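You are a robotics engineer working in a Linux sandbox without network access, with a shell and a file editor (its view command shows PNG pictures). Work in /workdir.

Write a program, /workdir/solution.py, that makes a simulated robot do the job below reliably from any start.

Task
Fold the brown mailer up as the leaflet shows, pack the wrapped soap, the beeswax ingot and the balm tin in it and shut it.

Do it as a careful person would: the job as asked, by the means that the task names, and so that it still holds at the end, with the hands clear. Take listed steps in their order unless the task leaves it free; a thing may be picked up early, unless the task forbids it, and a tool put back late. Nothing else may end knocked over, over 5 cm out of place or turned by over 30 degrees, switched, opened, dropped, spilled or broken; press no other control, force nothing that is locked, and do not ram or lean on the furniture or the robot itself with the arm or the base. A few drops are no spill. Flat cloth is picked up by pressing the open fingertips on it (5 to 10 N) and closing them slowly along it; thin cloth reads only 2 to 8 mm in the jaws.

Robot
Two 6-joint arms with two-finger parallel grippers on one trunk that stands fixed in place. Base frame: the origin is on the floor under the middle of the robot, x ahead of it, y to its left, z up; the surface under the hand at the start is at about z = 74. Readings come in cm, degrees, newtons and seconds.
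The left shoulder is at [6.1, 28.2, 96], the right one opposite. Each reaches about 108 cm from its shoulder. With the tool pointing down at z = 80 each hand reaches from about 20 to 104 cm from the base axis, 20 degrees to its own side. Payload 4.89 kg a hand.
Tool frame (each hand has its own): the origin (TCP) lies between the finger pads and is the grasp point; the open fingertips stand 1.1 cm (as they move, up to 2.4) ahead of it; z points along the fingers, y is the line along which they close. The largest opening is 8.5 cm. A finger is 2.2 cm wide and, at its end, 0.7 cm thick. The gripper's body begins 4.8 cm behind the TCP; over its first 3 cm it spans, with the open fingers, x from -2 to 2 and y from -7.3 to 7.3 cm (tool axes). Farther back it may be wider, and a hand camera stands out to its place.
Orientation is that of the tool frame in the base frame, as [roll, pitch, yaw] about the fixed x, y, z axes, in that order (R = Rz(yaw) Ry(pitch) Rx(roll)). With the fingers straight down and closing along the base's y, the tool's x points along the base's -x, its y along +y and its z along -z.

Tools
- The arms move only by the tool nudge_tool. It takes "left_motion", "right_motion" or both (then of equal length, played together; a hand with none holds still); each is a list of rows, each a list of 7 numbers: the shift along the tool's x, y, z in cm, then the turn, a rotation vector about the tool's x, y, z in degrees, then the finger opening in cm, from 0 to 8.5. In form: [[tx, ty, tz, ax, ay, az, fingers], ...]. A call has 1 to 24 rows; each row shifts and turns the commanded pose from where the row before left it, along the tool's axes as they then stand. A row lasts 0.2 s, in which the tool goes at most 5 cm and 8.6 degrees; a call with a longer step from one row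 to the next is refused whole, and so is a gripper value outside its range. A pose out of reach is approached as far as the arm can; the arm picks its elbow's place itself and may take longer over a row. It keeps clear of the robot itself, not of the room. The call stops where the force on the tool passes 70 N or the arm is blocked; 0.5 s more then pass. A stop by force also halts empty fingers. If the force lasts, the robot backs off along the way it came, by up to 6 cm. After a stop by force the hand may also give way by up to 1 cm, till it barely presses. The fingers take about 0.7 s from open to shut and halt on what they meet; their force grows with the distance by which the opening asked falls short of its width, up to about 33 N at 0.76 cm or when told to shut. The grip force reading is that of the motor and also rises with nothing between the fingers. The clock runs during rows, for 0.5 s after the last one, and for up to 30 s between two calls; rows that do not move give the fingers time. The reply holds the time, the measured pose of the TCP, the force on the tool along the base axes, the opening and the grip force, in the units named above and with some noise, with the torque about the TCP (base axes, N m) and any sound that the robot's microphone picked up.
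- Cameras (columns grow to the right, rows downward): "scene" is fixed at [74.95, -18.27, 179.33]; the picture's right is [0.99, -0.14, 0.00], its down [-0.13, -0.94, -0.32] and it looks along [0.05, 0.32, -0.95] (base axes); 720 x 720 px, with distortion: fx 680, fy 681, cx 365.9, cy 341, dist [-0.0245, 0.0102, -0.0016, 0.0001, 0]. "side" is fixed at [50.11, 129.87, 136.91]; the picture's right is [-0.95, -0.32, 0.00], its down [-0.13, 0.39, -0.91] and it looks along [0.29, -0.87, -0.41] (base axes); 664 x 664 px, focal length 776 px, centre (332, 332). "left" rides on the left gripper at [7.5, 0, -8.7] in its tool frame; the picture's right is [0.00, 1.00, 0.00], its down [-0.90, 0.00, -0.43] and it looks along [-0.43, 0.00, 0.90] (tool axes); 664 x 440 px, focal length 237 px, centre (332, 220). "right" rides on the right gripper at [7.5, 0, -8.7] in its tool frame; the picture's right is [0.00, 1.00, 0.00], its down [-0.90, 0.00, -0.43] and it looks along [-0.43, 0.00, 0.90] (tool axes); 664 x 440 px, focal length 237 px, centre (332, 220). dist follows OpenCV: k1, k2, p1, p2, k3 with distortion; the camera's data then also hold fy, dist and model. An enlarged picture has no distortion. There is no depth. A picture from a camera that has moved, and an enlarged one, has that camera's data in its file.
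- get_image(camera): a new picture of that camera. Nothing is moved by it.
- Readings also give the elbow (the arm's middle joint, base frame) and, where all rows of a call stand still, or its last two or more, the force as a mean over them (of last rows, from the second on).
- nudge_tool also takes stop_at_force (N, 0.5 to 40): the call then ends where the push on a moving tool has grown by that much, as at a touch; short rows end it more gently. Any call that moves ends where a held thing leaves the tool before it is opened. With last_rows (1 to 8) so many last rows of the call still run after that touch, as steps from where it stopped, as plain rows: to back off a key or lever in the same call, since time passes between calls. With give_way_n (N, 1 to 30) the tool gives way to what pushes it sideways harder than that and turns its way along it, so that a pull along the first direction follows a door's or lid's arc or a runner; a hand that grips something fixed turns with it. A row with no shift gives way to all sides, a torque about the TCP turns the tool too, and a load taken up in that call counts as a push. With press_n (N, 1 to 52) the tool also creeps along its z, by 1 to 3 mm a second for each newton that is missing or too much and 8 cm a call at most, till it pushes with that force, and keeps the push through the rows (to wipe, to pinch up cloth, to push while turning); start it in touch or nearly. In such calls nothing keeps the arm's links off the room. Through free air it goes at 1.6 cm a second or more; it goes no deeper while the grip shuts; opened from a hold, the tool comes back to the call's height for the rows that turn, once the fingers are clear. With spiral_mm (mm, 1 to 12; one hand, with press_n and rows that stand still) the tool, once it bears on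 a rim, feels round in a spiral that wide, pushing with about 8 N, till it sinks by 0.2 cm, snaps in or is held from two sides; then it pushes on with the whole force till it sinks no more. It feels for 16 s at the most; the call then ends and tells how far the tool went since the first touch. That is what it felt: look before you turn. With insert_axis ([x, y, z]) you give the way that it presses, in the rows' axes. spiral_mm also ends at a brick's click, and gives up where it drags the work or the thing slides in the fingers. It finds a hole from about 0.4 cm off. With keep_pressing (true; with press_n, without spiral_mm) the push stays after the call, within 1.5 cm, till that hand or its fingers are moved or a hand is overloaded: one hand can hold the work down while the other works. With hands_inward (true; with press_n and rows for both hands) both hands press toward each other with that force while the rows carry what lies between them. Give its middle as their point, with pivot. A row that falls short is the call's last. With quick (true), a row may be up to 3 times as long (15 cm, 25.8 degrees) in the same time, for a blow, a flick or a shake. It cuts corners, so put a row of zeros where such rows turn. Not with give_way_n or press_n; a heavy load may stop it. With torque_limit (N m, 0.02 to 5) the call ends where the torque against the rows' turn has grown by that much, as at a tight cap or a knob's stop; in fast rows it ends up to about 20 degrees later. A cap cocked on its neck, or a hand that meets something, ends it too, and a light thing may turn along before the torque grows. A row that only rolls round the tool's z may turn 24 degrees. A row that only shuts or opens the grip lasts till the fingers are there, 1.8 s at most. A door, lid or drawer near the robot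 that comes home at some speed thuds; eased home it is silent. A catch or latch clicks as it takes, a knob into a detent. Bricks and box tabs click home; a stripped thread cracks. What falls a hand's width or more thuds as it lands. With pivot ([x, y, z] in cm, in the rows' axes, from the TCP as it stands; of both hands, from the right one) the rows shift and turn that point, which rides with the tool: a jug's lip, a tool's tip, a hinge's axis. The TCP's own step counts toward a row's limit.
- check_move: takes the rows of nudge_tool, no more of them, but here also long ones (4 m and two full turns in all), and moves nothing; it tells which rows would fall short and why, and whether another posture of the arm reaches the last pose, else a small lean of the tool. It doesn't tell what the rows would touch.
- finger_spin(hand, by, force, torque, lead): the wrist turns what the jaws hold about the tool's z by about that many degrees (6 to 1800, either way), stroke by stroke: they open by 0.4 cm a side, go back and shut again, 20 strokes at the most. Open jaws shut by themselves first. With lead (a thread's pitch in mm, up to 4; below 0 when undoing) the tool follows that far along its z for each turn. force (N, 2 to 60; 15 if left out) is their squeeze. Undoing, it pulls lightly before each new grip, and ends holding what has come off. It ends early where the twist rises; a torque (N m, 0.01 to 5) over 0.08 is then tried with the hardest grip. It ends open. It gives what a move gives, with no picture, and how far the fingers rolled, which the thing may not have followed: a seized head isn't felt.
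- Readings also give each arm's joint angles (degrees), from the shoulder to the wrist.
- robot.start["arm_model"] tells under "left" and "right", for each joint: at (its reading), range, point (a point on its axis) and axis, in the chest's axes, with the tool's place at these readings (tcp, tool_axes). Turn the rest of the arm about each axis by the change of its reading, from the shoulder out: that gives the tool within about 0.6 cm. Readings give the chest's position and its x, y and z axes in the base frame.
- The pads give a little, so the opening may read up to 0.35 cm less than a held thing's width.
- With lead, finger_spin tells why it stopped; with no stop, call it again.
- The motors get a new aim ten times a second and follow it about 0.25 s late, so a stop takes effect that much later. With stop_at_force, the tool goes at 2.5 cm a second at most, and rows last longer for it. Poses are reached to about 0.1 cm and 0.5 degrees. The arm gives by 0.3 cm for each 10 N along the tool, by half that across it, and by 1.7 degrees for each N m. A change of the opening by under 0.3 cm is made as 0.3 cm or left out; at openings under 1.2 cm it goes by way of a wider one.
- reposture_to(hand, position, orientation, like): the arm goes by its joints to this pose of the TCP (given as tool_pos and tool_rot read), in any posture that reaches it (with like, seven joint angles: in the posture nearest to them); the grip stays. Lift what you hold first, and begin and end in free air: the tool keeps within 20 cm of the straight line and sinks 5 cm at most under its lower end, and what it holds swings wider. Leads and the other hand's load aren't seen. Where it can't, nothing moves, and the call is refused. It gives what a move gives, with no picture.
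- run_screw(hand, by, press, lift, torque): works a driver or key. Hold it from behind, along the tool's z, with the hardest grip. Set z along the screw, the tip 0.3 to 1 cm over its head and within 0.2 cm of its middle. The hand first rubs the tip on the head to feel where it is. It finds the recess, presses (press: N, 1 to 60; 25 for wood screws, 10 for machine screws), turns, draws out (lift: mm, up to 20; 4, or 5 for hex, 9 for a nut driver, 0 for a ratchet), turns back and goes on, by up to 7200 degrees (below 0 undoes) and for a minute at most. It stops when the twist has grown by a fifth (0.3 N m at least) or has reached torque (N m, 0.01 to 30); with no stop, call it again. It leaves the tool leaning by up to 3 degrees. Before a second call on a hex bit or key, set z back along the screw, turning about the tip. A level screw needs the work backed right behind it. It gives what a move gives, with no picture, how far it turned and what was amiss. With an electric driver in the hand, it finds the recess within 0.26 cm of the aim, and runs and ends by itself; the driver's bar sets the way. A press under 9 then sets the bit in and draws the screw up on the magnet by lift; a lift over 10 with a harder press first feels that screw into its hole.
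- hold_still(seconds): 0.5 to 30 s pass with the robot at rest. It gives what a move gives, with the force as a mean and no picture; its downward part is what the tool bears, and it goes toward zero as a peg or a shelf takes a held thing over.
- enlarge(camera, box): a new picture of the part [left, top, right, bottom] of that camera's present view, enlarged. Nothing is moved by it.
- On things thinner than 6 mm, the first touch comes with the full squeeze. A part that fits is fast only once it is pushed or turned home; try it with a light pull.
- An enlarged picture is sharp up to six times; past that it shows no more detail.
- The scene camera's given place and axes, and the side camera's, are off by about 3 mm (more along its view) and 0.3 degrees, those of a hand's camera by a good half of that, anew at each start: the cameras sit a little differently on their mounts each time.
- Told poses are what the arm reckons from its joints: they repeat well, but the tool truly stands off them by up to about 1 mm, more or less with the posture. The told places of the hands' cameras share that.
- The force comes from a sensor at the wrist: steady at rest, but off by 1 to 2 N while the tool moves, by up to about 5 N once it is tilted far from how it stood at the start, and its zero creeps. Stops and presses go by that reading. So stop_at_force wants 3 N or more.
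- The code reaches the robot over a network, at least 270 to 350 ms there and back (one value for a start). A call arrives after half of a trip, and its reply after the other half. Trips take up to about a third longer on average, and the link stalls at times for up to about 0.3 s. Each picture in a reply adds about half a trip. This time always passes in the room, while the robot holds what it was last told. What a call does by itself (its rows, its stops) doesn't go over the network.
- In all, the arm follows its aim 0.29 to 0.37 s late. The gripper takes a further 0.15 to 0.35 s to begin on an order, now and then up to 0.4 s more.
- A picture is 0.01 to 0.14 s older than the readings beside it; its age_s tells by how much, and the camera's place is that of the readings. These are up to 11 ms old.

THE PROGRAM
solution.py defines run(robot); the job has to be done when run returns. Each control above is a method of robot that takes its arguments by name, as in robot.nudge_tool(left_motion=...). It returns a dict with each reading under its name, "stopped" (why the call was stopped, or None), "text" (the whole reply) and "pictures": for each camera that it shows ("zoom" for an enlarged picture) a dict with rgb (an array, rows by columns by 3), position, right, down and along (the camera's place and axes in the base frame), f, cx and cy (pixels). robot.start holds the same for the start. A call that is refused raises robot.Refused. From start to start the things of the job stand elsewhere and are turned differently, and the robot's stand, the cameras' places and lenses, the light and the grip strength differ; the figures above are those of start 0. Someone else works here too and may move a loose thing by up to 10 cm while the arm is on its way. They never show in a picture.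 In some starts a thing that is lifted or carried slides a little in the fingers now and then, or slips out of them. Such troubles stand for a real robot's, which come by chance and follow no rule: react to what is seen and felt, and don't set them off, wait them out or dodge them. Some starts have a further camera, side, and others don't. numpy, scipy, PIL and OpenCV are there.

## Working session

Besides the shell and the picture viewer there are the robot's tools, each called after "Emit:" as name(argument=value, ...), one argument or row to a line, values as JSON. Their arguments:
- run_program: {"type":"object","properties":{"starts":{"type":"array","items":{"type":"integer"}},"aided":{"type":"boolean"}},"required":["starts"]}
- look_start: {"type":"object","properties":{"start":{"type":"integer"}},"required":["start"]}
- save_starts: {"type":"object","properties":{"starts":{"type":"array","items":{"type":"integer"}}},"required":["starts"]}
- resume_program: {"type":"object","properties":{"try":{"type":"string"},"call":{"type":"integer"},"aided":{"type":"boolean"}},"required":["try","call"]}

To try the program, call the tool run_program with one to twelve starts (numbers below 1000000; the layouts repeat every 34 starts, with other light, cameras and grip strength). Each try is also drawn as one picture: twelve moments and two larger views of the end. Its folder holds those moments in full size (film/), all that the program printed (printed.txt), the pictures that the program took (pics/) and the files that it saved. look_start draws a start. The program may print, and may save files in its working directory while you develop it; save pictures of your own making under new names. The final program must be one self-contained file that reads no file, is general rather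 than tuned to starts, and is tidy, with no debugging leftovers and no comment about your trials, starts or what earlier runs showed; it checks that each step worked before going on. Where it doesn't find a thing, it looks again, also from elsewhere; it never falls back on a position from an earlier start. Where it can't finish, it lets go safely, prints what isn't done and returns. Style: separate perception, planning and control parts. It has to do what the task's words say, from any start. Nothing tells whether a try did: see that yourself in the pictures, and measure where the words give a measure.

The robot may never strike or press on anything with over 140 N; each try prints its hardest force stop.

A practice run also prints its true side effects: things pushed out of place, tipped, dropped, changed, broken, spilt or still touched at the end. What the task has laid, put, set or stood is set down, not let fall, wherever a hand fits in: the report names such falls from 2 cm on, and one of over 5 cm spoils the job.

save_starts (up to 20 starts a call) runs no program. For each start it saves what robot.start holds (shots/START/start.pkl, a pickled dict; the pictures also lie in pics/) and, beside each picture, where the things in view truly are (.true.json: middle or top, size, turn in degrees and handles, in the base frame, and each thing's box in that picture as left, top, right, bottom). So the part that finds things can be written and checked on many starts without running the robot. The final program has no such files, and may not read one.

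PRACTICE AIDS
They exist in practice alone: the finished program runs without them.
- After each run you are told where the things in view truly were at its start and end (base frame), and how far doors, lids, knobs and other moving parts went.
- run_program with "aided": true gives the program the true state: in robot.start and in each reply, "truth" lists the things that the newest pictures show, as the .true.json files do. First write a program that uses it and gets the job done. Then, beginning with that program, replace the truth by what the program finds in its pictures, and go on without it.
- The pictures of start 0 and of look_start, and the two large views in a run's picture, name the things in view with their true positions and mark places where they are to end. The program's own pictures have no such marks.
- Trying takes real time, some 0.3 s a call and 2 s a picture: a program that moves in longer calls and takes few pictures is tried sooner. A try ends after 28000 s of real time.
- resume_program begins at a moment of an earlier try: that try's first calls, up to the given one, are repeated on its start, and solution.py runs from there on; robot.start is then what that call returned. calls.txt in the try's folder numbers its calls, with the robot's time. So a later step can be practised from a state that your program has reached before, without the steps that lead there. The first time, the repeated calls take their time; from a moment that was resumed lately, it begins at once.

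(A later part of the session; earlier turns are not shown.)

Emit:
run_program(
  starts=[200,201,202,203,204,205,206,207,208,209,210,211],
  aided=true,
)

```text
start 200: the program ran to its end; ended at 829 s after 366 calls; force stops 0; side effects: none; picture: runs/057_start200/film.png
truly, at the start (base frame, cm): brown mailer middle [77.8, 24.2, 74.1], turned -77.0 degrees; wrapped soap middle [83.4, -10.7, 75.8], turned 15.0 degrees; brown mailer inside top [78.2, 24.3, 74.3], turned -77.0 degrees; beeswax ingot middle [85.5, -18.7, 75.7], turned 15.0 degrees; balm tin middle [87.6, -26.6, 75.7], turned 15.0 degrees; brown mailer left front ear middle [65.5, 34.6, 74.1], turned to -0.0 degrees (shut 90.0, open 0.0); brown mailer left outer wall middle [74.7, 37.6, 74.1], turned to 0.0 degrees (shut 90.0, open 0.0); brown mailer left wall top middle [73.8, 41.3, 74.1], turned to 0.0 degrees (shut 90.0, open 0.0); brown mailer front wall middle [68.3, 22.0, 74.1], turned to 0.0 degrees (shut 90.0, open 0.0); brown mailer left inner wall middle [73.0, 44.8, 74.1], turned to 0.0 degrees (shut 90.0, open 0.0); brown mailer left back ear middle [84.3, 38.9, 74.1], turned to 0.0 degrees (shut 90.0, open 0.0); brown mailer back wall middle [87.4, 26.4, 74.1], turned to 0.0 degrees (shut 90.0, open 0.0); brown mailer right front ear middle [71.3, 9.5, 74.1], turned to -0.0 degrees (shut 90.0, open 0.0); brown mailer left lid wing middle [94.2, 40.1, 74.1], turned to 0.0 degrees (shut 90.0, open 0.0); brown mailer right outer wall middle [80.9, 10.8, 74.1], turned to 0.0 degrees (shut 90.0, open 0.0); brown mailer lid middle [96.8, 28.6, 74.1], turned to 0.0 degrees (shut 90.0, open 0.0)
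truly, at the end (base frame, cm): brown mailer middle [69.5, 22.3, 74.1], turned -91.0 degrees; wrapped soap middle [69.9, 27.9, 75.2], turned 0.0 degrees; brown mailer inside top [69.9, 22.3, 74.3], turned -91.0 degrees; beeswax ingot middle [69.8, 15.8, 75.1], turned 0.0 degrees; balm tin middle [71.0, 21.5, 75.1], turned 14.0 degrees; brown mailer left wall top middle [69.6, 32.3, 80.9], turned to 92.3 degrees (shut 90.0, open 0.0); brown mailer right wall top middle [69.3, 12.3, 81.0], turned to 89.4 degrees (shut 90.0, open 0.0); brown mailer left front ear middle [66.1, 32.3, 77.5], turned to 89.6 degrees (shut 90.0, open 0.0); brown mailer right front ear middle [65.8, 12.3, 77.5], turned to 89.6 degrees (shut 90.0, open 0.0); brown mailer left outer wall middle [69.6, 32.6, 77.6], turned to 89.6 degrees (shut 90.0, open 0.0); brown mailer right outer wall middle [69.3, 11.9, 77.6], turned to 89.6 degrees (shut 90.0, open 0.0); brown mailer left inner wall middle [69.6, 31.9, 77.6], turned to 87.1 degrees (shut 90.0, open 0.0); brown mailer right inner wall middle [69.4, 12.6, 77.6], turned to 90.0 degrees (shut 90.0, open 0.0); brown mailer left lid wing middle [69.7, 31.5, 78.2], turned to 90.0 degrees (shut 90.0, open 0.0); brown mailer right lid wing middle [69.4, 13.0, 78.2], turned to 89.1 degrees (shut 90.0, open 0.0); brown mailer right back ear middle [72.8, 12.2, 77.4], turned to 89.6 degrees (shut 90.0, open 0.0)
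truly, parts that move: brown mailer left front ear turns from 90 (shut) to 0 (open) degrees: -0 at the start, -7 to 155.7 on the way, 89.6 at the end; brown mailer left outer wall turns from 90 (shut) to 0 (open) degrees: 0 at the start, 0 to 90.4 on the way, 89.6 at the end; brown mailer left wall top turns from 90 (shut) to 0 (open) degrees: 0 at the start, 0 to 99.3 on the way, 92.3 at the end; brown mailer front wall turns from 90 (shut) to 0 (open) degrees: 0 at the start, -2.1 to 138.3 on the way, 89.3 at the end; brown mailer left inner wall turns from 90 (shut) to 0 (open) degrees: 0 at the start, 0 to 104.6 on the way, 87.1 at the end; brown mailer left back ear turns from 90 (shut) to 0 (open) degrees: 0 at the start, -1.1 to 153.7 on the way, 89.6 at the end; brown mailer back wall turns from 90 (shut) to 0 (open) degrees: 0 at the start, -1.4 to 138.9 on the way, 91 at the end; brown mailer right front ear turns from 90 (shut) to 0 (open) degrees: -0 at the start, -7 to 145.9 on the way, 89.6 at the end
Setback: the beeswax ingot is no longer where it was seen
The mailer is folded, packed and shut.

start 201: the program ran to its end; ended at 832 s after 357 calls; force stops 0; side effects: none; picture: runs/057_start201/film.png
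truly, at the start (base frame, cm): brown mailer middle [71.8, 25.0, 74.1], turned -67.0 degrees; wrapped soap middle [73.1, -25.2, 75.8], turned 178.0 degrees; brown mailer inside top [72.2, 25.1, 74.3], turned -67.0 degrees; beeswax ingot middle [73.4, -17.0, 75.7], turned 178.0 degrees; balm tin middle [73.6, -8.8, 75.7], turned 178.0 degrees; brown mailer left outer wall middle [66.4, 37.6, 74.1], turned to 0.0 degrees (shut 90.0, open 0.0); brown mailer back wall middle [80.8, 28.9, 74.1], turned to -0.0 degrees (shut 90.0, open 0.0); brown mailer left back ear middle [75.6, 40.6, 74.1], turned to 0.0 degrees (shut 90.0, open 0.0); brown mailer left wall top middle [64.9, 41.1, 74.1], turned to 0.0 degrees (shut 90.0, open 0.0); brown mailer front wall middle [62.8, 21.1, 74.1], turned to 0.0 degrees (shut 90.0, open 0.0); brown mailer left front ear middle [57.8, 33.0, 74.1], turned to -0.0 degrees (shut 90.0, open 0.0); brown mailer left inner wall middle [63.5, 44.4, 74.1], turned to 0.0 degrees (shut 90.0, open 0.0); brown mailer lid middle [89.7, 32.7, 74.1], turned to -0.0 degrees (shut 90.0, open 0.0); brown mailer left lid wing middle [85.1, 43.5, 74.1], turned to 0.0 degrees (shut 90.0, open 0.0); brown mailer right outer wall middle [77.2, 12.4, 74.1], turned to 0.0 degrees (shut 90.0, open 0.0); brown mailer right back ear middle [85.8, 17.0, 74.1], turned to 0.0 degrees (shut 90.0, open 0.0)
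truly, at the end (base frame, cm): brown mailer middle [69.6, 23.5, 74.1], turned -92.0 degrees; wrapped soap middle [70.0, 29.5, 75.2], turned 180.0 degrees; brown mailer inside top [70.0, 23.4, 74.3], turned -92.0 degrees; beeswax ingot middle [69.6, 17.2, 75.1], turned 174.0 degrees; balm tin middle [71.0, 22.9, 75.1], turned 171.0 degrees; brown mailer left wall top middle [69.9, 33.5, 80.9], turned to 92.1 degrees (shut 90.0, open 0.0); brown mailer left front ear middle [66.3, 33.6, 77.5], turned to 89.6 degrees (shut 90.0, open 0.0); brown mailer right wall top middle [69.3, 13.4, 80.9], turned to 91.7 degrees (shut 90.0, open 0.0); brown mailer right front ear middle [65.7, 13.6, 77.5], turned to 89.6 degrees (shut 90.0, open 0.0); brown mailer left outer wall middle [69.9, 33.8, 77.6], turned to 89.6 degrees (shut 90.0, open 0.0); brown mailer right outer wall middle [69.3, 13.1, 77.6], turned to 89.6 degrees (shut 90.0, open 0.0); brown mailer left inner wall middle [69.8, 33.1, 77.6], turned to 87.3 degrees (shut 90.0, open 0.0); brown mailer left lid wing middle [69.9, 32.7, 78.2], turned to 89.8 degrees (shut 90.0, open 0.0); brown mailer right inner wall middle [69.3, 13.8, 77.6], turned to 87.6 degrees (shut 90.0, open 0.0); brown mailer right lid wing middle [69.4, 14.2, 78.2], turned to 89.1 degrees (shut 90.0, open 0.0); brown mailer left back ear middle [73.3, 33.4, 77.4], turned to 89.6 degrees (shut 90.0, open 0.0)
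truly, parts that move: brown mailer left outer wall turns from 90 (shut) to 0 (open) degrees: 0 at the start, 0 to 90.4 on the way, 89.6 at the end; brown mailer back wall turns from 90 (shut) to 0 (open) degrees: -0 at the start, -0.8 to 138.6 on the way, 91 at the end; brown mailer left back ear turns from 90 (shut) to 0 (open) degrees: 0 at the start, -1.2 to 156.5 on the way, 89.6 at the end; brown mailer left wall top turns from 90 (shut) to 0 (open) degrees: 0 at the start, 0 to 99 on the way, 92.1 at the end; brown mailer front wall turns from 90 (shut) to 0 (open) degrees: 0 at the start, -1.6 to 138.3 on the way, 89.3 at the end; brown mailer left front ear turns from 90 (shut) to 0 (open) degrees: -0 at the start, -6.9 to 154.3 on the way, 89.6 at the end; brown mailer left inner wall turns from 90 (shut) to 0 (open) degrees: 0 at the start, 0 to 107.4 on the way, 87.3 at the end; brown mailer lid turns from 90 (shut) to 0 (open) degrees: -0 at the start, -2.2 to 91.2 on the way, 91.2 at the end
Setback: the balm tin is no longer where it was seen
The mailer is folded, packed and shut.

start 202: the program ran to its end; ended at 815 s after 348 calls; force stops 0; side effects: none; picture: runs/057_start202/film.png
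truly, at the start (base frame, cm): brown mailer middle [72.3, 21.4, 74.1], turned -74.0 degrees; wrapped soap middle [88.9, -21.8, 75.8], turned -93.0 degrees; brown mailer inside top [72.6, 21.5, 74.3], turned -74.0 degrees; beeswax ingot middle [80.8, -21.5, 75.7], turned -93.0 degrees; balm tin middle [72.6, -21.1, 75.7], turned -93.0 degrees; order board middle [80.8, -21.5, 74.4], turned -93.0 degrees; brown mailer front wall middle [62.9, 18.7, 74.1], turned to 0.0 degrees (shut 90.0, open 0.0); brown mailer left front ear middle [59.4, 31.1, 74.1], turned to -0.0 degrees (shut 90.0, open 0.0); brown mailer left outer wall middle [68.5, 34.6, 74.1], turned to 0.0 degrees (shut 90.0, open 0.0); brown mailer right front ear middle [66.5, 6.3, 74.1], turned to -0.0 degrees (shut 90.0, open 0.0); brown mailer left wall top middle [67.5, 38.2, 74.1], turned to 0.0 degrees (shut 90.0, open 0.0); brown mailer left inner wall middle [66.4, 41.7, 74.1], turned to 0.0 degrees (shut 90.0, open 0.0); brown mailer right inner wall middle [78.1, 1.0, 74.1], turned to 0.0 degrees (shut 90.0, open 0.0); brown mailer right outer wall middle [76.0, 8.1, 74.1], turned to 0.0 degrees (shut 90.0, open 0.0); brown mailer left back ear middle [78.0, 36.4, 74.1], turned to 0.0 degrees (shut 90.0, open 0.0); brown mailer back wall middle [81.7, 24.1, 74.1], turned to -0.0 degrees (shut 90.0, open 0.0)
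truly, at the end (base frame, cm): brown mailer middle [69.5, 22.1, 74.1], turned -92.0 degrees; wrapped soap middle [69.9, 28.2, 75.2], turned 179.0 degrees; brown mailer inside top [69.9, 22.1, 74.3], turned -92.0 degrees; beeswax ingot middle [69.4, 15.7, 75.1], turned 170.0 degrees; balm tin middle [71.1, 21.5, 75.1], turned -93.0 degrees; brown mailer right wall top middle [69.1, 12.1, 81.0], turned to 87.9 degrees (shut 90.0, open 0.0); brown mailer left front ear middle [66.2, 32.2, 77.5], turned to 89.6 degrees (shut 90.0, open 0.0); brown mailer left wall top middle [69.8, 32.1, 80.9], turned to 92.1 degrees (shut 90.0, open 0.0); brown mailer right front ear middle [65.6, 12.2, 77.5], turned to 89.6 degrees (shut 90.0, open 0.0); brown mailer right outer wall middle [69.1, 11.7, 77.6], turned to 89.6 degrees (shut 90.0, open 0.0); brown mailer left outer wall middle [69.8, 32.4, 77.6], turned to 89.6 degrees (shut 90.0, open 0.0); brown mailer right inner wall middle [69.1, 12.5, 77.6], turned to 91.4 degrees (shut 90.0, open 0.0); brown mailer right lid wing middle [69.2, 12.9, 78.2], turned to 90.4 degrees (shut 90.0, open 0.0); brown mailer left inner wall middle [69.8, 31.7, 77.6], turned to 87.3 degrees (shut 90.0, open 0.0); brown mailer left lid wing middle [69.8, 31.3, 78.2], turned to 89.7 degrees (shut 90.0, open 0.0); brown mailer right back ear middle [72.6, 12.0, 77.4], turned to 89.6 degrees (shut 90.0, open 0.0)
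truly, parts that move: brown mailer front wall turns from 90 (shut) to 0 (open) degrees: 0 at the start, -1.9 to 139 on the way, 89.3 at the end; brown mailer left front ear turns from 90 (shut) to 0 (open) degrees: -0 at the start, -8.3 to 156.5 on the way, 89.6 at the end; brown mailer left outer wall turns from 90 (shut) to 0 (open) degrees: 0 at the start, 0 to 90.4 on the way, 89.6 at the end; brown mailer right front ear turns from 90 (shut) to 0 (open) degrees: -0 at the start, -8.3 to 145.3 on the way, 89.6 at the end; brown mailer left wall top turns from 90 (shut) to 0 (open) degrees: 0 at the start, 0 to 98.5 on the way, 92.1 at the end; brown mailer left inner wall turns from 90 (shut) to 0 (open) degrees: 0 at the start, 0 to 109.5 on the way, 87.3 at the end; brown mailer right inner wall turns from 90 (shut) to 0 (open) degrees: 0 at the start, 0 to 111.6 on the way, 91.4 at the end; brown mailer right outer wall turns from 90 (shut) to 0 (open) degrees: 0 at the start, 0 to 94.5 on the way, 89.6 at the end
The mailer is folded, packed and shut.

start 203: the program ran to its end; ended at 801 s after 347 calls; force stops 0; side effects: none; picture: runs/057_start203/film.png
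truly, at the start (base frame, cm): brown mailer middle [73.3, 28.8, 74.1], turned -97.0 degrees; wrapped soap middle [89.6, -13.8, 75.8], turned -15.0 degrees; brown mailer inside top [73.7, 28.8, 74.3], turned -97.0 degrees; beeswax ingot middle [87.5, -21.7, 75.7], turned -15.0 degrees; balm tin middle [85.5, -29.7, 75.7], turned -15.0 degrees; brown mailer front wall middle [63.6, 30.0, 74.1], turned to 0.0 degrees (shut 90.0, open 0.0); brown mailer right front ear middle [62.2, 17.2, 74.1], turned to -0.0 degrees (shut 90.0, open 0.0); brown mailer right outer wall middle [71.7, 15.2, 74.1], turned to 0.0 degrees (shut 90.0, open 0.0); brown mailer right wall top middle [71.3, 11.5, 74.1], turned to 0.0 degrees (shut 90.0, open 0.0); brown mailer left front ear middle [65.2, 42.8, 74.1], turned to -0.0 degrees (shut 90.0, open 0.0); brown mailer right inner wall middle [70.8, 7.8, 74.1], turned to 0.0 degrees (shut 90.0, open 0.0); brown mailer left outer wall middle [74.9, 42.5, 74.1], turned to 0.0 degrees (shut 90.0, open 0.0); brown mailer back wall middle [83.0, 27.7, 74.1], turned to -0.0 degrees (shut 90.0, open 0.0); brown mailer right back ear middle [81.4, 14.9, 74.1], turned to 0.0 degrees (shut 90.0, open 0.0); brown mailer left wall top middle [75.3, 46.2, 74.1], turned to 0.0 degrees (shut 90.0, open 0.0); brown mailer left back ear middle [84.4, 40.5, 74.1], turned to 0.0 degrees (shut 90.0, open 0.0)
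truly, at the end (base frame, cm): brown mailer middle [69.5, 22.4, 74.1], turned -91.0 degrees; wrapped soap middle [70.0, 28.2, 75.2], turned 0.0 degrees; brown mailer inside top [69.9, 22.4, 74.3], turned -91.0 degrees; beeswax ingot middle [69.6, 16.0, 75.1], turned -6.0 degrees; balm tin middle [71.0, 21.7, 75.1], turned -15.0 degrees; brown mailer left wall top middle [69.7, 32.4, 80.9], turned to 91.7 degrees (shut 90.0, open 0.0); brown mailer left front ear middle [66.1, 32.5, 77.5], turned to 89.6 degrees (shut 90.0, open 0.0); brown mailer right wall top middle [69.3, 12.4, 80.9], turned to 91.7 degrees (shut 90.0, open 0.0); brown mailer right front ear middle [65.7, 12.5, 77.5], turned to 89.6 degrees (shut 90.0, open 0.0); brown mailer left outer wall middle [69.7, 32.8, 77.6], turned to 89.6 degrees (shut 90.0, open 0.0); brown mailer right outer wall middle [69.3, 12.1, 77.6], turned to 89.6 degrees (shut 90.0, open 0.0); brown mailer left inner wall middle [69.7, 32.1, 77.6], turned to 87.7 degrees (shut 90.0, open 0.0); brown mailer left lid wing middle [69.7, 31.7, 78.2], turned to 89.2 degrees (shut 90.0, open 0.0); brown mailer right inner wall middle [69.3, 12.8, 77.6], turned to 87.7 degrees (shut 90.0, open 0.0); brown mailer right lid wing middle [69.3, 13.2, 78.2], turned to 89.1 degrees (shut 90.0, open 0.0); brown mailer left back ear middle [73.1, 32.4, 77.4], turned to 89.6 degrees (shut 90.0, open 0.0)
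truly, parts that move: brown mailer front wall turns from 90 (shut) to 0 (open) degrees: 0 at the start, -1.6 to 138.2 on the way, 89.3 at the end; brown mailer right front ear turns from 90 (shut) to 0 (open) degrees: -0 at the start, -6.8 to 146.4 on the way, 89.6 at the end; brown mailer right outer wall turns from 90 (shut) to 0 (open) degrees: 0 at the start, 0 to 95.2 on the way, 89.6 at the end; brown mailer right wall top turns from 90 (shut) to 0 (open) degrees: 0 at the start, -0.7 to 98.8 on the way, 91.7 at the end; brown mailer left front ear turns from 90 (shut) to 0 (open) degrees: -0 at the start, -6.8 to 155.2 on the way, 89.6 at the end; brown mailer right inner wall turns from 90 (shut) to 0 (open) degrees: 0 at the start, 0 to 108.7 on the way, 87.7 at the end; brown mailer left outer wall turns from 90 (shut) to 0 (open) degrees: 0 at the start, 0 to 90.4 on the way, 89.6 at the end; brown mailer back wall turns from 90 (shut) to 0 (open) degrees: -0 at the start, -0.7 to 138.8 on the way, 90.9 at the end
The mailer is folded, packed and shut.

start 204: the program ran to its end; ended at 835 s after 358 calls; force stops 0; side effects: none; picture: runs/057_start204/film.png
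truly, at the start (base frame, cm): brown mailer middle [72.7, 29.3, 74.1], turned -112.0 degrees; wrapped soap middle [86.0, -17.7, 75.8], turned 167.0 degrees; brown mailer inside top [73.0, 29.1, 74.3], turned -112.0 degrees; beeswax ingot middle [87.8, -9.7, 75.7], turned 167.0 degrees; balm tin middle [89.7, -1.7, 75.7], turned 167.0 degrees; brown mailer left front ear middle [68.5, 44.8, 74.1], turned to -0.0 degrees (shut 90.0, open 0.0); brown mailer front wall middle [63.6, 32.9, 74.1], turned to 0.0 degrees (shut 90.0, open 0.0); brown mailer left outer wall middle [77.8, 42.1, 74.1], turned to 0.0 degrees (shut 90.0, open 0.0); brown mailer left wall top middle [79.2, 45.5, 74.1], turned to 0.0 degrees (shut 90.0, open 0.0); brown mailer left inner wall middle [80.5, 48.9, 74.1], turned to 0.0 degrees (shut 90.0, open 0.0); brown mailer left back ear middle [86.4, 37.7, 74.1], turned to 0.0 degrees (shut 90.0, open 0.0); brown mailer right front ear middle [58.9, 20.9, 74.1], turned to -0.0 degrees (shut 90.0, open 0.0); brown mailer back wall middle [81.8, 25.6, 74.1], turned to -0.0 degrees (shut 90.0, open 0.0); brown mailer right outer wall middle [67.6, 16.5, 74.1], turned to 0.0 degrees (shut 90.0, open 0.0); brown mailer right wall top middle [66.2, 13.1, 74.1], turned to 0.0 degrees (shut 90.0, open 0.0); brown mailer left lid wing middle [95.2, 32.9, 74.1], turned to 0.0 degrees (shut 90.0, open 0.0)
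truly, at the end (base frame, cm): brown mailer middle [69.6, 22.3, 74.1], turned -91.0 degrees; wrapped soap middle [70.2, 28.2, 75.2], turned 180.0 degrees; brown mailer inside top [70.0, 22.3, 74.3], turned -91.0 degrees; beeswax ingot middle [69.8, 15.8, 75.1], turned 171.0 degrees; balm tin middle [71.1, 21.6, 75.1], turned 167.0 degrees; brown mailer left wall top middle [69.7, 32.3, 80.9], turned to 92.1 degrees (shut 90.0, open 0.0); brown mailer right wall top middle [69.5, 12.3, 81.0], turned to 90.1 degrees (shut 90.0, open 0.0); brown mailer left front ear middle [66.2, 32.3, 77.5], turned to 89.6 degrees (shut 90.0, open 0.0); brown mailer right front ear middle [65.9, 12.3, 77.5], turned to 89.6 degrees (shut 90.0, open 0.0); brown mailer left outer wall middle [69.7, 32.6, 77.6], turned to 89.6 degrees (shut 90.0, open 0.0); brown mailer right outer wall middle [69.4, 11.9, 77.6], turned to 89.6 degrees (shut 90.0, open 0.0); brown mailer left inner wall middle [69.7, 31.9, 77.6], turned to 87.3 degrees (shut 90.0, open 0.0); brown mailer right inner wall middle [69.5, 12.6, 77.6], turned to 89.3 degrees (shut 90.0, open 0.0); brown mailer left lid wing middle [69.8, 31.5, 78.2], turned to 89.9 degrees (shut 90.0, open 0.0); brown mailer right lid wing middle [69.5, 13.0, 78.2], turned to 89.1 degrees (shut 90.0, open 0.0); brown mailer right back ear middle [72.9, 12.2, 77.4], turned to 89.6 degrees (shut 90.0, open 0.0)
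truly, parts that move: brown mailer left front ear turns from 90 (shut) to 0 (open) degrees: -0 at the start, -8 to 155 on the way, 89.6 at the end; brown mailer front wall turns from 90 (shut) to 0 (open) degrees: 0 at the start, -1.9 to 138.8 on the way, 89.3 at the end; brown mailer left outer wall turns from 90 (shut) to 0 (open) degrees: 0 at the start, 0 to 90.4 on the way, 89.6 at the end; brown mailer left wall top turns from 90 (shut) to 0 (open) degrees: 0 at the start, 0 to 99.1 on the way, 92.1 at the end; brown mailer left inner wall turns from 90 (shut) to 0 (open) degrees: 0 at the start, 0 to 105.1 on the way, 87.3 at the end; brown mailer left back ear turns from 90 (shut) to 0 (open) degrees: 0 at the start, -1.1 to 155.3 on the way, 89.6 at the end; brown mailer right front ear turns from 90 (shut) to 0 (open) degrees: -0 at the start, -8 to 144.4 on the way, 89.6 at the end; brown mailer back wall turns from 90 (shut) to 0 (open) degrees: -0 at the start, -1.2 to 139.3 on the way, 90.9 at the end
Setback: the wrapped soap is no longer where it was seen
The mailer is folded, packed and shut.

start 205: the program ran to its end; ended at 844 s after 363 calls; force stops 0; side effects: none; picture: runs/057_start205/film.png
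truly, at the start (base frame, cm): brown mailer middle [73.3, 18.3, 74.1], turned -74.0 degrees; wrapped soap middle [95.2, -14.3, 75.8], turned -48.0 degrees; brown mailer inside top [73.7, 18.4, 74.3], turned -74.0 degrees; beeswax ingot middle [89.2, -19.8, 75.7], turned -48.0 degrees; balm tin middle [83.1, -25.3, 75.7], turned -48.0 degrees; brown mailer front wall middle [63.9, 15.6, 74.1], turned to 0.0 degrees (shut 90.0, open 0.0); brown mailer left front ear middle [60.4, 28.0, 74.1], turned to -0.0 degrees (shut 90.0, open 0.0); brown mailer left outer wall middle [69.5, 31.5, 74.1], turned to 0.0 degrees (shut 90.0, open 0.0); brown mailer left wall top middle [68.5, 35.1, 74.1], turned to 0.0 degrees (shut 90.0, open 0.0); brown mailer right front ear middle [67.6, 3.2, 74.1], turned to -0.0 degrees (shut 90.0, open 0.0); brown mailer left inner wall middle [67.5, 38.6, 74.1], turned to 0.0 degrees (shut 90.0, open 0.0); brown mailer right outer wall middle [77.1, 5.1, 74.1], turned to 0.0 degrees (shut 90.0, open 0.0); brown mailer left back ear middle [79.0, 33.3, 74.1], turned to 0.0 degrees (shut 90.0, open 0.0); brown mailer back wall middle [82.7, 21.0, 74.1], turned to -0.0 degrees (shut 90.0, open 0.0); order board middle [89.2, -19.8, 74.4], turned -48.0 degrees; brown mailer right wall top middle [78.1, 1.5, 74.1], turned to 0.0 degrees (shut 90.0, open 0.0)
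truly, at the end (base frame, cm): brown mailer middle [69.4, 22.3, 74.1], turned -92.0 degrees; wrapped soap middle [69.7, 28.1, 75.2], turned -1.0 degrees; brown mailer inside top [69.8, 22.3, 74.3], turned -92.0 degrees; beeswax ingot middle [69.5, 15.8, 75.1], turned -3.0 degrees; balm tin middle [70.6, 21.5, 75.1], turned -49.0 degrees; brown mailer left wall top middle [69.6, 32.3, 80.9], turned to 92.0 degrees (shut 90.0, open 0.0); brown mailer left front ear middle [66.1, 32.4, 77.5], turned to 89.6 degrees (shut 90.0, open 0.0); brown mailer right wall top middle [69.1, 12.3, 81.0], turned to 89.6 degrees (shut 90.0, open 0.0); brown mailer right front ear middle [65.5, 12.4, 77.5], turned to 89.6 degrees (shut 90.0, open 0.0); brown mailer left outer wall middle [69.6, 32.6, 77.6], turned to 89.6 degrees (shut 90.0, open 0.0); brown mailer right outer wall middle [69.1, 11.9, 77.6], turned to 89.6 degrees (shut 90.0, open 0.0); brown mailer left inner wall middle [69.6, 31.9, 77.6], turned to 87.4 degrees (shut 90.0, open 0.0); brown mailer left lid wing middle [69.7, 31.5, 78.2], turned to 89.1 degrees (shut 90.0, open 0.0); brown mailer right inner wall middle [69.1, 12.6, 77.6], turned to 89.8 degrees (shut 90.0, open 0.0); brown mailer right lid wing middle [69.1, 13.0, 78.2], turned to 89.1 degrees (shut 90.0, open 0.0); brown mailer right back ear middle [72.5, 12.2, 77.4], turned to 89.6 degrees (shut 90.0, open 0.0)
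truly, parts that move: brown mailer front wall turns from 90 (shut) to 0 (open) degrees: 0 at the start, -1.9 to 139 on the way, 89.3 at the end; brown mailer left front ear turns from 90 (shut) to 0 (open) degrees: -0 at the start, -8.2 to 155.2 on the way, 89.6 at the end; brown mailer left outer wall turns from 90 (shut) to 0 (open) degrees: 0 at the start, 0 to 90.4 on the way, 89.6 at the end; brown mailer left wall top turns from 90 (shut) to 0 (open) degrees: 0 at the start, 0 to 99.3 on the way, 92 at the end; brown mailer right front ear turns from 90 (shut) to 0 (open) degrees: -0 at the start, -8.2 to 146 on the way, 89.6 at the end; brown mailer left inner wall turns from 90 (shut) to 0 (open) degrees: 0 at the start, 0 to 103.8 on the way, 87.4 at the end; brown mailer right outer wall turns from 90 (shut) to 0 (open) degrees: 0 at the start, 0 to 94.5 on the way, 89.6 at the end; brown mailer left back ear turns from 90 (shut) to 0 (open) degrees: 0 at the start, -1.1 to 153.3 on the way, 89.6 at the end
Setback: the good is not in the fingers
The mailer is folded, packed and shut.

start 206: the program ran to its end; ended at 849 s after 347 calls; force stops 0; side effects: none; picture: runs/057_start206/film.png
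truly, at the start (base frame, cm): brown mailer middle [71.0, 26.8, 74.1], turned -59.0 degrees; wrapped soap middle [92.6, -10.6, 75.8], turned -86.0 degrees; brown mailer inside top [71.3, 27.0, 74.3], turned -59.0 degrees; beeswax ingot middle [84.4, -11.1, 75.7], turned -86.0 degrees; balm tin middle [76.2, -11.6, 75.7], turned -86.0 degrees; brown mailer left front ear middle [56.0, 32.8, 74.1], turned to -0.0 degrees (shut 90.0, open 0.0); brown mailer left outer wall middle [63.8, 38.6, 74.1], turned to 0.0 degrees (shut 90.0, open 0.0); brown mailer front wall middle [62.6, 21.7, 74.1], turned to 0.0 degrees (shut 90.0, open 0.0); brown mailer left wall top middle [61.9, 41.8, 74.1], turned to 0.0 degrees (shut 90.0, open 0.0); brown mailer left inner wall middle [60.0, 44.9, 74.1], turned to 0.0 degrees (shut 90.0, open 0.0); brown mailer left back ear middle [72.6, 42.8, 74.1], turned to 0.0 degrees (shut 90.0, open 0.0); brown mailer back wall middle [79.4, 31.9, 74.1], turned to -0.0 degrees (shut 90.0, open 0.0); brown mailer right front ear middle [69.4, 10.8, 74.1], turned to -0.0 degrees (shut 90.0, open 0.0); brown mailer right outer wall middle [78.1, 15.0, 74.1], turned to 0.0 degrees (shut 90.0, open 0.0); order board middle [84.4, -11.1, 74.4], turned -86.0 degrees; brown mailer left lid wing middle [81.6, 47.0, 74.1], turned to 0.0 degrees (shut 90.0, open 0.0)
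truly, at the end (base frame, cm): brown mailer middle [69.8, 22.6, 74.1], turned -92.0 degrees; wrapped soap middle [70.3, 28.4, 75.2], turned 179.0 degrees; brown mailer inside top [70.2, 22.6, 74.3], turned -92.0 degrees; beeswax ingot middle [70.0, 16.2, 75.1], turned 175.0 degrees; balm tin middle [71.4, 21.9, 75.1], turned -87.0 degrees; brown mailer left front ear middle [66.6, 32.7, 77.5], turned to 89.6 degrees (shut 90.0, open 0.0); brown mailer left wall top middle [70.1, 32.6, 80.9], turned to 91.9 degrees (shut 90.0, open 0.0); brown mailer right wall top middle [69.5, 12.6, 81.0], turned to 89.5 degrees (shut 90.0, open 0.0); brown mailer right front ear middle [66.0, 12.7, 77.5], turned to 89.6 degrees (shut 90.0, open 0.0); brown mailer left outer wall middle [70.1, 32.9, 77.6], turned to 89.6 degrees (shut 90.0, open 0.0); brown mailer right outer wall middle [69.5, 12.2, 77.6], turned to 89.6 degrees (shut 90.0, open 0.0); brown mailer left inner wall middle [70.1, 32.2, 77.6], turned to 87.4 degrees (shut 90.0, open 0.0); brown mailer left lid wing middle [70.1, 31.8, 78.2], turned to 89.1 degrees (shut 90.0, open 0.0); brown mailer right inner wall middle [69.5, 13.0, 77.6], turned to 89.9 degrees (shut 90.0, open 0.0); brown mailer right lid wing middle [69.6, 13.4, 78.2], turned to 89.1 degrees (shut 90.0, open 0.0); brown mailer left back ear middle [73.6, 32.5, 77.4], turned to 89.6 degrees (shut 90.0, open 0.0)
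truly, parts that move: brown mailer left front ear turns from 90 (shut) to 0 (open) degrees: -0 at the start, -7.1 to 156.1 on the way, 89.6 at the end; brown mailer left outer wall turns from 90 (shut) to 0 (open) degrees: 0 at the start, 0 to 90.4 on the way, 89.6 at the end; brown mailer front wall turns from 90 (shut) to 0 (open) degrees: 0 at the start, -2.3 to 138.4 on the way, 89.3 at the end; brown mailer left wall top turns from 90 (shut) to 0 (open) degrees: 0 at the start, 0 to 99.3 on the way, 91.9 at the end; brown mailer left inner wall turns from 90 (shut) to 0 (open) degrees: 0 at the start, 0 to 108.4 on the way, 87.4 at the end; brown mailer left back ear turns from 90 (shut) to 0 (open) degrees: 0 at the start, -1.2 to 154.6 on the way, 89.6 at the end; brown mailer back wall turns from 90 (shut) to 0 (open) degrees: -0 at the start, -1.3 to 140.1 on the way, 91 at the end; brown mailer right front ear turns from 90 (shut) to 0 (open) degrees: -0 at the start, -7.1 to 144.1 on the way, 89.6 at the end
The mailer is folded, packed and shut.

start 207: the program ran to its end; ended at 797 s after 345 calls; force stops 0; side effects: none; picture: runs/057_start207/film.png
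truly, at the start (base frame, cm): brown mailer middle [74.1, 25.7, 74.1], turned -57.0 degrees; wrapped soap middle [88.7, -3.8, 75.8], turned -3.0 degrees; brown mailer inside top [74.4, 25.9, 74.3], turned -57.0 degrees; beeswax ingot middle [88.3, -12.0, 75.7], turned -3.0 degrees; balm tin middle [87.8, -20.2, 75.7], turned -3.0 degrees; brown mailer left front ear middle [59.0, 31.3, 74.1], turned to -0.0 degrees (shut 90.0, open 0.0); brown mailer front wall middle [65.8, 20.4, 74.1], turned to 0.0 degrees (shut 90.0, open 0.0); brown mailer left outer wall middle [66.7, 37.3, 74.1], turned to 0.0 degrees (shut 90.0, open 0.0); brown mailer left wall top middle [64.7, 40.4, 74.1], turned to 0.0 degrees (shut 90.0, open 0.0); brown mailer left inner wall middle [62.7, 43.5, 74.1], turned to 0.0 degrees (shut 90.0, open 0.0); brown mailer right front ear middle [72.9, 9.6, 74.1], turned to -0.0 degrees (shut 90.0, open 0.0); brown mailer left back ear middle [75.3, 41.7, 74.1], turned to 0.0 degrees (shut 90.0, open 0.0); brown mailer back wall middle [82.4, 31.0, 74.1], turned to -0.0 degrees (shut 90.0, open 0.0); brown mailer right outer wall middle [81.5, 14.1, 74.1], turned to 0.0 degrees (shut 90.0, open 0.0)
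truly, at the end (base frame, cm): brown mailer middle [69.5, 22.4, 74.1], turned -91.0 degrees; wrapped soap middle [69.9, 28.0, 75.2], turned 0.0 degrees; brown mailer inside top [69.9, 22.3, 74.3], turned -91.0 degrees; beeswax ingot middle [69.6, 15.8, 75.1], turned -4.0 degrees; balm tin middle [71.0, 21.5, 75.1], turned -4.0 degrees; brown mailer left wall top middle [69.7, 32.4, 80.9], turned to 92.0 degrees (shut 90.0, open 0.0); brown mailer right wall top middle [69.3, 12.3, 80.9], turned to 92.1 degrees (shut 90.0, open 0.0); brown mailer left front ear middle [66.1, 32.4, 77.5], turned to 89.6 degrees (shut 90.0, open 0.0); brown mailer right front ear middle [65.8, 12.4, 77.5], turned to 89.6 degrees (shut 90.0, open 0.0); brown mailer right outer wall middle [69.3, 12.0, 77.6], turned to 89.6 degrees (shut 90.0, open 0.0); brown mailer left outer wall middle [69.7, 32.7, 77.6], turned to 89.6 degrees (shut 90.0, open 0.0); brown mailer left inner wall middle [69.7, 32.0, 77.6], turned to 87.3 degrees (shut 90.0, open 0.0); brown mailer right inner wall middle [69.3, 12.7, 77.6], turned to 87.3 degrees (shut 90.0, open 0.0); brown mailer left lid wing middle [69.7, 31.6, 78.2], turned to 89.3 degrees (shut 90.0, open 0.0); brown mailer right lid wing middle [69.4, 13.1, 78.2], turned to 89.1 degrees (shut 90.0, open 0.0); brown mailer right back ear middle [72.8, 12.3, 77.4], turned to 89.6 degrees (shut 90.0, open 0.0)
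truly, parts that move: brown mailer left front ear turns from 90 (shut) to 0 (open) degrees: -0 at the start, -6.6 to 155.5 on the way, 89.6 at the end; brown mailer front wall turns from 90 (shut) to 0 (open) degrees: 0 at the start, -2.1 to 138.2 on the way, 89.3 at the end; brown mailer left outer wall turns from 90 (shut) to 0 (open) degrees: 0 at the start, 0 to 90.4 on the way, 89.6 at the end; brown mailer left wall top turns from 90 (shut) to 0 (open) degrees: 0 at the start, 0 to 98.9 on the way, 92 at the end; brown mailer left inner wall turns from 90 (shut) to 0 (open) degrees: 0 at the start, 0 to 109.2 on the way, 87.3 at the end; brown mailer right front ear turns from 90 (shut) to 0 (open) degrees: -0 at the start, -6.6 to 145.4 on the way, 89.6 at the end; brown mailer left back ear turns from 90 (shut) to 0 (open) degrees: 0 at the start, -1.1 to 156.7 on the way, 89.6 at the end; brown mailer back wall turns from 90 (shut) to 0 (open) degrees: -0 at the start, -1.3 to 138.9 on the way, 90.9 at the end
The mailer is folded, packed and shut.

start 208: the program ran to its end; ended at 809 s after 346 calls; force stops 0; side effects: none; picture: runs/057_start208/film.png
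truly, at the start (base frame, cm): brown mailer middle [69.6, 21.6, 74.1], turned -71.0 degrees; wrapped soap middle [66.6, -9.8, 75.8], turned 77.0 degrees; brown mailer inside top [69.9, 21.8, 74.3], turned -71.0 degrees; beeswax ingot middle [74.6, -11.6, 75.7], turned 77.0 degrees; balm tin middle [82.6, -13.4, 75.7], turned 77.0 degrees; brown mailer left front ear middle [56.2, 30.7, 74.1], turned to -0.0 degrees (shut 90.0, open 0.0); brown mailer front wall middle [60.3, 18.5, 74.1], turned to 0.0 degrees (shut 90.0, open 0.0); brown mailer left outer wall middle [65.1, 34.6, 74.1], turned to 0.0 degrees (shut 90.0, open 0.0); order board middle [74.6, -11.6, 74.4], turned 77.0 degrees; brown mailer left wall top middle [63.9, 38.2, 74.1], turned to 0.0 degrees (shut 90.0, open 0.0); brown mailer left inner wall middle [62.7, 41.7, 74.1], turned to 0.0 degrees (shut 90.0, open 0.0); brown mailer left back ear middle [74.5, 37.0, 74.1], turned to 0.0 degrees (shut 90.0, open 0.0); brown mailer back wall middle [78.8, 24.8, 74.1], turned to -0.0 degrees (shut 90.0, open 0.0); brown mailer right front ear middle [64.6, 6.3, 74.1], turned to -0.0 degrees (shut 90.0, open 0.0); brown mailer right outer wall middle [74.0, 8.6, 74.1], turned to 0.0 degrees (shut 90.0, open 0.0); brown mailer right wall top middle [75.3, 5.1, 74.1], turned to 0.0 degrees (shut 90.0, open 0.0)
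truly, at the end (base frame, cm): brown mailer middle [69.6, 24.3, 74.1], turned -91.0 degrees; wrapped soap middle [70.1, 30.2, 75.2], turned 0.0 degrees; brown mailer inside top [70.0, 24.3, 74.3], turned -91.0 degrees; beeswax ingot middle [70.3, 17.6, 75.1], turned 4.0 degrees; balm tin middle [71.2, 23.5, 75.1], turned 77.0 degrees; brown mailer left wall top middle [69.9, 34.3, 80.9], turned to 92.0 degrees (shut 90.0, open 0.0); brown mailer left front ear middle [66.3, 34.4, 77.5], turned to 89.6 degrees (shut 90.0, open 0.0); brown mailer right wall top middle [69.4, 14.3, 81.0], turned to 89.3 degrees (shut 90.0, open 0.0); brown mailer right front ear middle [65.9, 14.3, 77.5], turned to 89.6 degrees (shut 90.0, open 0.0); brown mailer left outer wall middle [69.9, 34.6, 77.6], turned to 89.6 degrees (shut 90.0, open 0.0); brown mailer right outer wall middle [69.4, 13.9, 77.6], turned to 89.6 degrees (shut 90.0, open 0.0); brown mailer left inner wall middle [69.9, 33.9, 77.6], turned to 87.4 degrees (shut 90.0, open 0.0); brown mailer left lid wing middle [69.9, 33.5, 78.2], turned to 89.3 degrees (shut 90.0, open 0.0); brown mailer right inner wall middle [69.4, 14.6, 77.6], turned to 90.1 degrees (shut 90.0, open 0.0); brown mailer right lid wing middle [69.5, 15.0, 78.2], turned to 89.1 degrees (shut 90.0, open 0.0); order board middle [74.6, -11.6, 74.4], turned 77.0 degrees
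truly, parts that move: brown mailer left front ear turns from 90 (shut) to 0 (open) degrees: -0 at the start, -6.7 to 156.2 on the way, 89.6 at the end; brown mailer front wall turns from 90 (shut) to 0 (open) degrees: 0 at the start, -2 to 138.2 on the way, 89.4 at the end; brown mailer left outer wall turns from 90 (shut) to 0 (open) degrees: 0 at the start, 0 to 90.4 on the way, 89.6 at the end; brown mailer left wall top turns from 90 (shut) to 0 (open) degrees: 0 at the start, 0 to 98.9 on the way, 92 at the end; brown mailer left inner wall turns from 90 (shut) to 0 (open) degrees: 0 at the start, 0 to 109.7 on the way, 87.4 at the end; brown mailer left back ear turns from 90 (shut) to 0 (open) degrees: 0 at the start, -1.2 to 152.3 on the way, 89.6 at the end; brown mailer back wall turns from 90 (shut) to 0 (open) degrees: -0 at the start, -1.4 to 139.1 on the way, 90.9 at the end; brown mailer right front ear turns from 90 (shut) to 0 (open) degrees: -0 at the start, -6.7 to 143.4 on the way, 89.6 at the end
The mailer is folded, packed and shut.

start 209: the program ran to its end; ended at 809 s after 346 calls; force stops 0; side effects: none; picture: runs/057_start209/film.png
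truly, at the start (base frame, cm): brown mailer middle [75.2, 28.6, 74.1], turned -84.0 degrees; wrapped soap middle [81.5, -13.9, 75.8], turned -75.0 degrees; brown mailer inside top [75.6, 28.6, 74.3], turned -84.0 degrees; beeswax ingot middle [73.6, -16.0, 75.7], turned -75.0 degrees; balm tin middle [65.7, -18.1, 75.7], turned -75.0 degrees; order board middle [73.6, -16.0, 74.4], turned -75.0 degrees; brown mailer left front ear middle [64.3, 40.5, 74.1], turned to -0.0 degrees (shut 90.0, open 0.0); brown mailer left outer wall middle [73.9, 42.3, 74.1], turned to 0.0 degrees (shut 90.0, open 0.0); brown mailer left wall top middle [73.5, 46.0, 74.1], turned to 0.0 degrees (shut 90.0, open 0.0); brown mailer front wall middle [65.5, 27.6, 74.1], turned to 0.0 degrees (shut 90.0, open 0.0); brown mailer left inner wall middle [73.1, 49.7, 74.1], turned to 0.0 degrees (shut 90.0, open 0.0); brown mailer left back ear middle [83.6, 42.3, 74.1], turned to 0.0 degrees (shut 90.0, open 0.0); brown mailer back wall middle [85.0, 29.5, 74.1], turned to -0.0 degrees (shut 90.0, open 0.0); brown mailer right front ear middle [66.8, 14.8, 74.1], turned to -0.0 degrees (shut 90.0, open 0.0); brown mailer right outer wall middle [76.5, 14.9, 74.1], turned to 0.0 degrees (shut 90.0, open 0.0); brown mailer left lid wing middle [93.5, 42.2, 74.1], turned to 0.0 degrees (shut 90.0, open 0.0)
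truly, at the end (base frame, cm): brown mailer middle [69.2, 21.9, 74.1], turned -92.0 degrees; wrapped soap middle [69.5, 27.6, 75.2], turned -1.0 degrees; brown mailer inside top [69.6, 21.9, 74.3], turned -92.0 degrees; beeswax ingot middle [69.7, 15.0, 75.1], turned 4.0 degrees; balm tin middle [70.7, 20.7, 75.1], turned -78.0 degrees; brown mailer right wall top middle [68.9, 11.9, 80.9], turned to 91.2 degrees (shut 90.0, open 0.0); brown mailer right front ear middle [65.3, 12.0, 77.5], turned to 89.6 degrees (shut 90.0, open 0.0); brown mailer left wall top middle [69.6, 31.9, 80.9], turned to 91.5 degrees (shut 90.0, open 0.0); brown mailer left front ear middle [66.1, 32.0, 77.5], turned to 89.6 degrees (shut 90.0, open 0.0); brown mailer right outer wall middle [68.8, 11.5, 77.6], turned to 89.6 degrees (shut 90.0, open 0.0); brown mailer right inner wall middle [68.9, 12.3, 77.6], turned to 88.2 degrees (shut 90.0, open 0.0); brown mailer left outer wall middle [69.6, 32.2, 77.6], turned to 89.6 degrees (shut 90.0, open 0.0); brown mailer right lid wing middle [68.9, 12.7, 78.2], turned to 90.0 degrees (shut 90.0, open 0.0); brown mailer left inner wall middle [69.6, 31.5, 77.6], turned to 87.9 degrees (shut 90.0, open 0.0); brown mailer left lid wing middle [69.6, 31.1, 78.2], turned to 90.4 degrees (shut 90.0, open 0.0); brown mailer right back ear middle [72.3, 11.8, 77.4], turned to 89.6 degrees (shut 90.0, open 0.0)
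truly, parts that move: brown mailer left front ear turns from 90 (shut) to 0 (open) degrees: -0 at the start, -5.2 to 156.3 on the way, 89.6 at the end; brown mailer left outer wall turns from 90 (shut) to 0 (open) degrees: 0 at the start, 0 to 90.4 on the way, 89.6 at the end; brown mailer left wall top turns from 90 (shut) to 0 (open) degrees: 0 at the start, 0 to 98.4 on the way, 91.5 at the end; brown mailer front wall turns from 90 (shut) to 0 (open) degrees: 0 at the start, -1.6 to 137.4 on the way, 89.3 at the end; brown mailer left inner wall turns from 90 (shut) to 0 (open) degrees: 0 at the start, 0 to 106.6 on the way, 87.9 at the end; brown mailer left back ear turns from 90 (shut) to 0 (open) degrees: 0 at the start, -1.2 to 149.9 on the way, 89.6 at the end; brown mailer back wall turns from 90 (shut) to 0 (open) degrees: -0 at the start, -0.8 to 139 on the way, 91 at the end; brown mailer right front ear turns from 90 (shut) to 0 (open) degrees: -0 at the start, -5.2 to 146.5 on the way, 89.6 at the end
The mailer is folded, packed and shut.

start 210: the program ran to its end; ended at 866 s after 373 calls; force stops 0; side effects: none; picture: runs/057_start210/film.png
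truly, at the start (base frame, cm): brown mailer middle [71.6, 25.6, 74.1], turned -77.0 degrees; wrapped soap middle [75.5, -27.6, 75.8], turned 130.0 degrees; brown mailer inside top [71.9, 25.7, 74.3], turned -77.0 degrees; beeswax ingot middle [81.7, -22.4, 75.7], turned 130.0 degrees; balm tin middle [88.0, -17.1, 75.7], turned 130.0 degrees; brown mailer front wall middle [62.0, 23.5, 74.1], turned to 0.0 degrees (shut 90.0, open 0.0); brown mailer left front ear middle [59.3, 36.0, 74.1], turned to -0.0 degrees (shut 90.0, open 0.0); brown mailer right front ear middle [65.0, 10.9, 74.1], turned to -0.0 degrees (shut 90.0, open 0.0); brown mailer left outer wall middle [68.5, 39.0, 74.1], turned to 0.0 degrees (shut 90.0, open 0.0); brown mailer right outer wall middle [74.6, 12.2, 74.1], turned to 0.0 degrees (shut 90.0, open 0.0); brown mailer left wall top middle [67.7, 42.7, 74.1], turned to 0.0 degrees (shut 90.0, open 0.0); brown mailer right wall top middle [75.4, 8.6, 74.1], turned to 0.0 degrees (shut 90.0, open 0.0); brown mailer left inner wall middle [66.8, 46.3, 74.1], turned to 0.0 degrees (shut 90.0, open 0.0); brown mailer back wall middle [81.1, 27.8, 74.1], turned to -0.0 degrees (shut 90.0, open 0.0); brown mailer left back ear middle [78.1, 40.3, 74.1], turned to 0.0 degrees (shut 90.0, open 0.0); brown mailer right inner wall middle [76.3, 5.0, 74.1], turned to 0.0 degrees (shut 90.0, open 0.0)
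truly, at the end (base frame, cm): brown mailer middle [69.4, 22.1, 74.1], turned -91.0 degrees; wrapped soap middle [69.8, 27.8, 75.2], turned 180.0 degrees; brown mailer inside top [69.8, 22.1, 74.3], turned -91.0 degrees; beeswax ingot middle [69.2, 15.6, 75.1], turned 165.0 degrees; balm tin middle [70.9, 21.2, 75.1], turned 123.0 degrees; brown mailer right wall top middle [69.2, 12.1, 81.0], turned to 88.0 degrees (shut 90.0, open 0.0); brown mailer left wall top middle [69.6, 32.1, 80.9], turned to 92.4 degrees (shut 90.0, open 0.0); brown mailer left front ear middle [66.1, 32.2, 77.5], turned to 89.6 degrees (shut 90.0, open 0.0); brown mailer right front ear middle [65.7, 12.2, 77.5], turned to 89.6 degrees (shut 90.0, open 0.0); brown mailer right outer wall middle [69.2, 11.8, 77.6], turned to 89.6 degrees (shut 90.0, open 0.0); brown mailer left outer wall middle [69.7, 32.5, 77.6], turned to 89.6 degrees (shut 90.0, open 0.0); brown mailer right inner wall middle [69.2, 12.5, 77.6], turned to 91.4 degrees (shut 90.0, open 0.0); brown mailer left inner wall middle [69.6, 31.8, 77.6], turned to 87.0 degrees (shut 90.0, open 0.0); brown mailer right lid wing middle [69.3, 12.9, 78.2], turned to 89.1 degrees (shut 90.0, open 0.0); brown mailer left lid wing middle [69.7, 31.4, 78.2], turned to 89.1 degrees (shut 90.0, open 0.0); brown mailer right back ear middle [72.7, 12.0, 77.4], turned to 89.6 degrees (shut 90.0, open 0.0)
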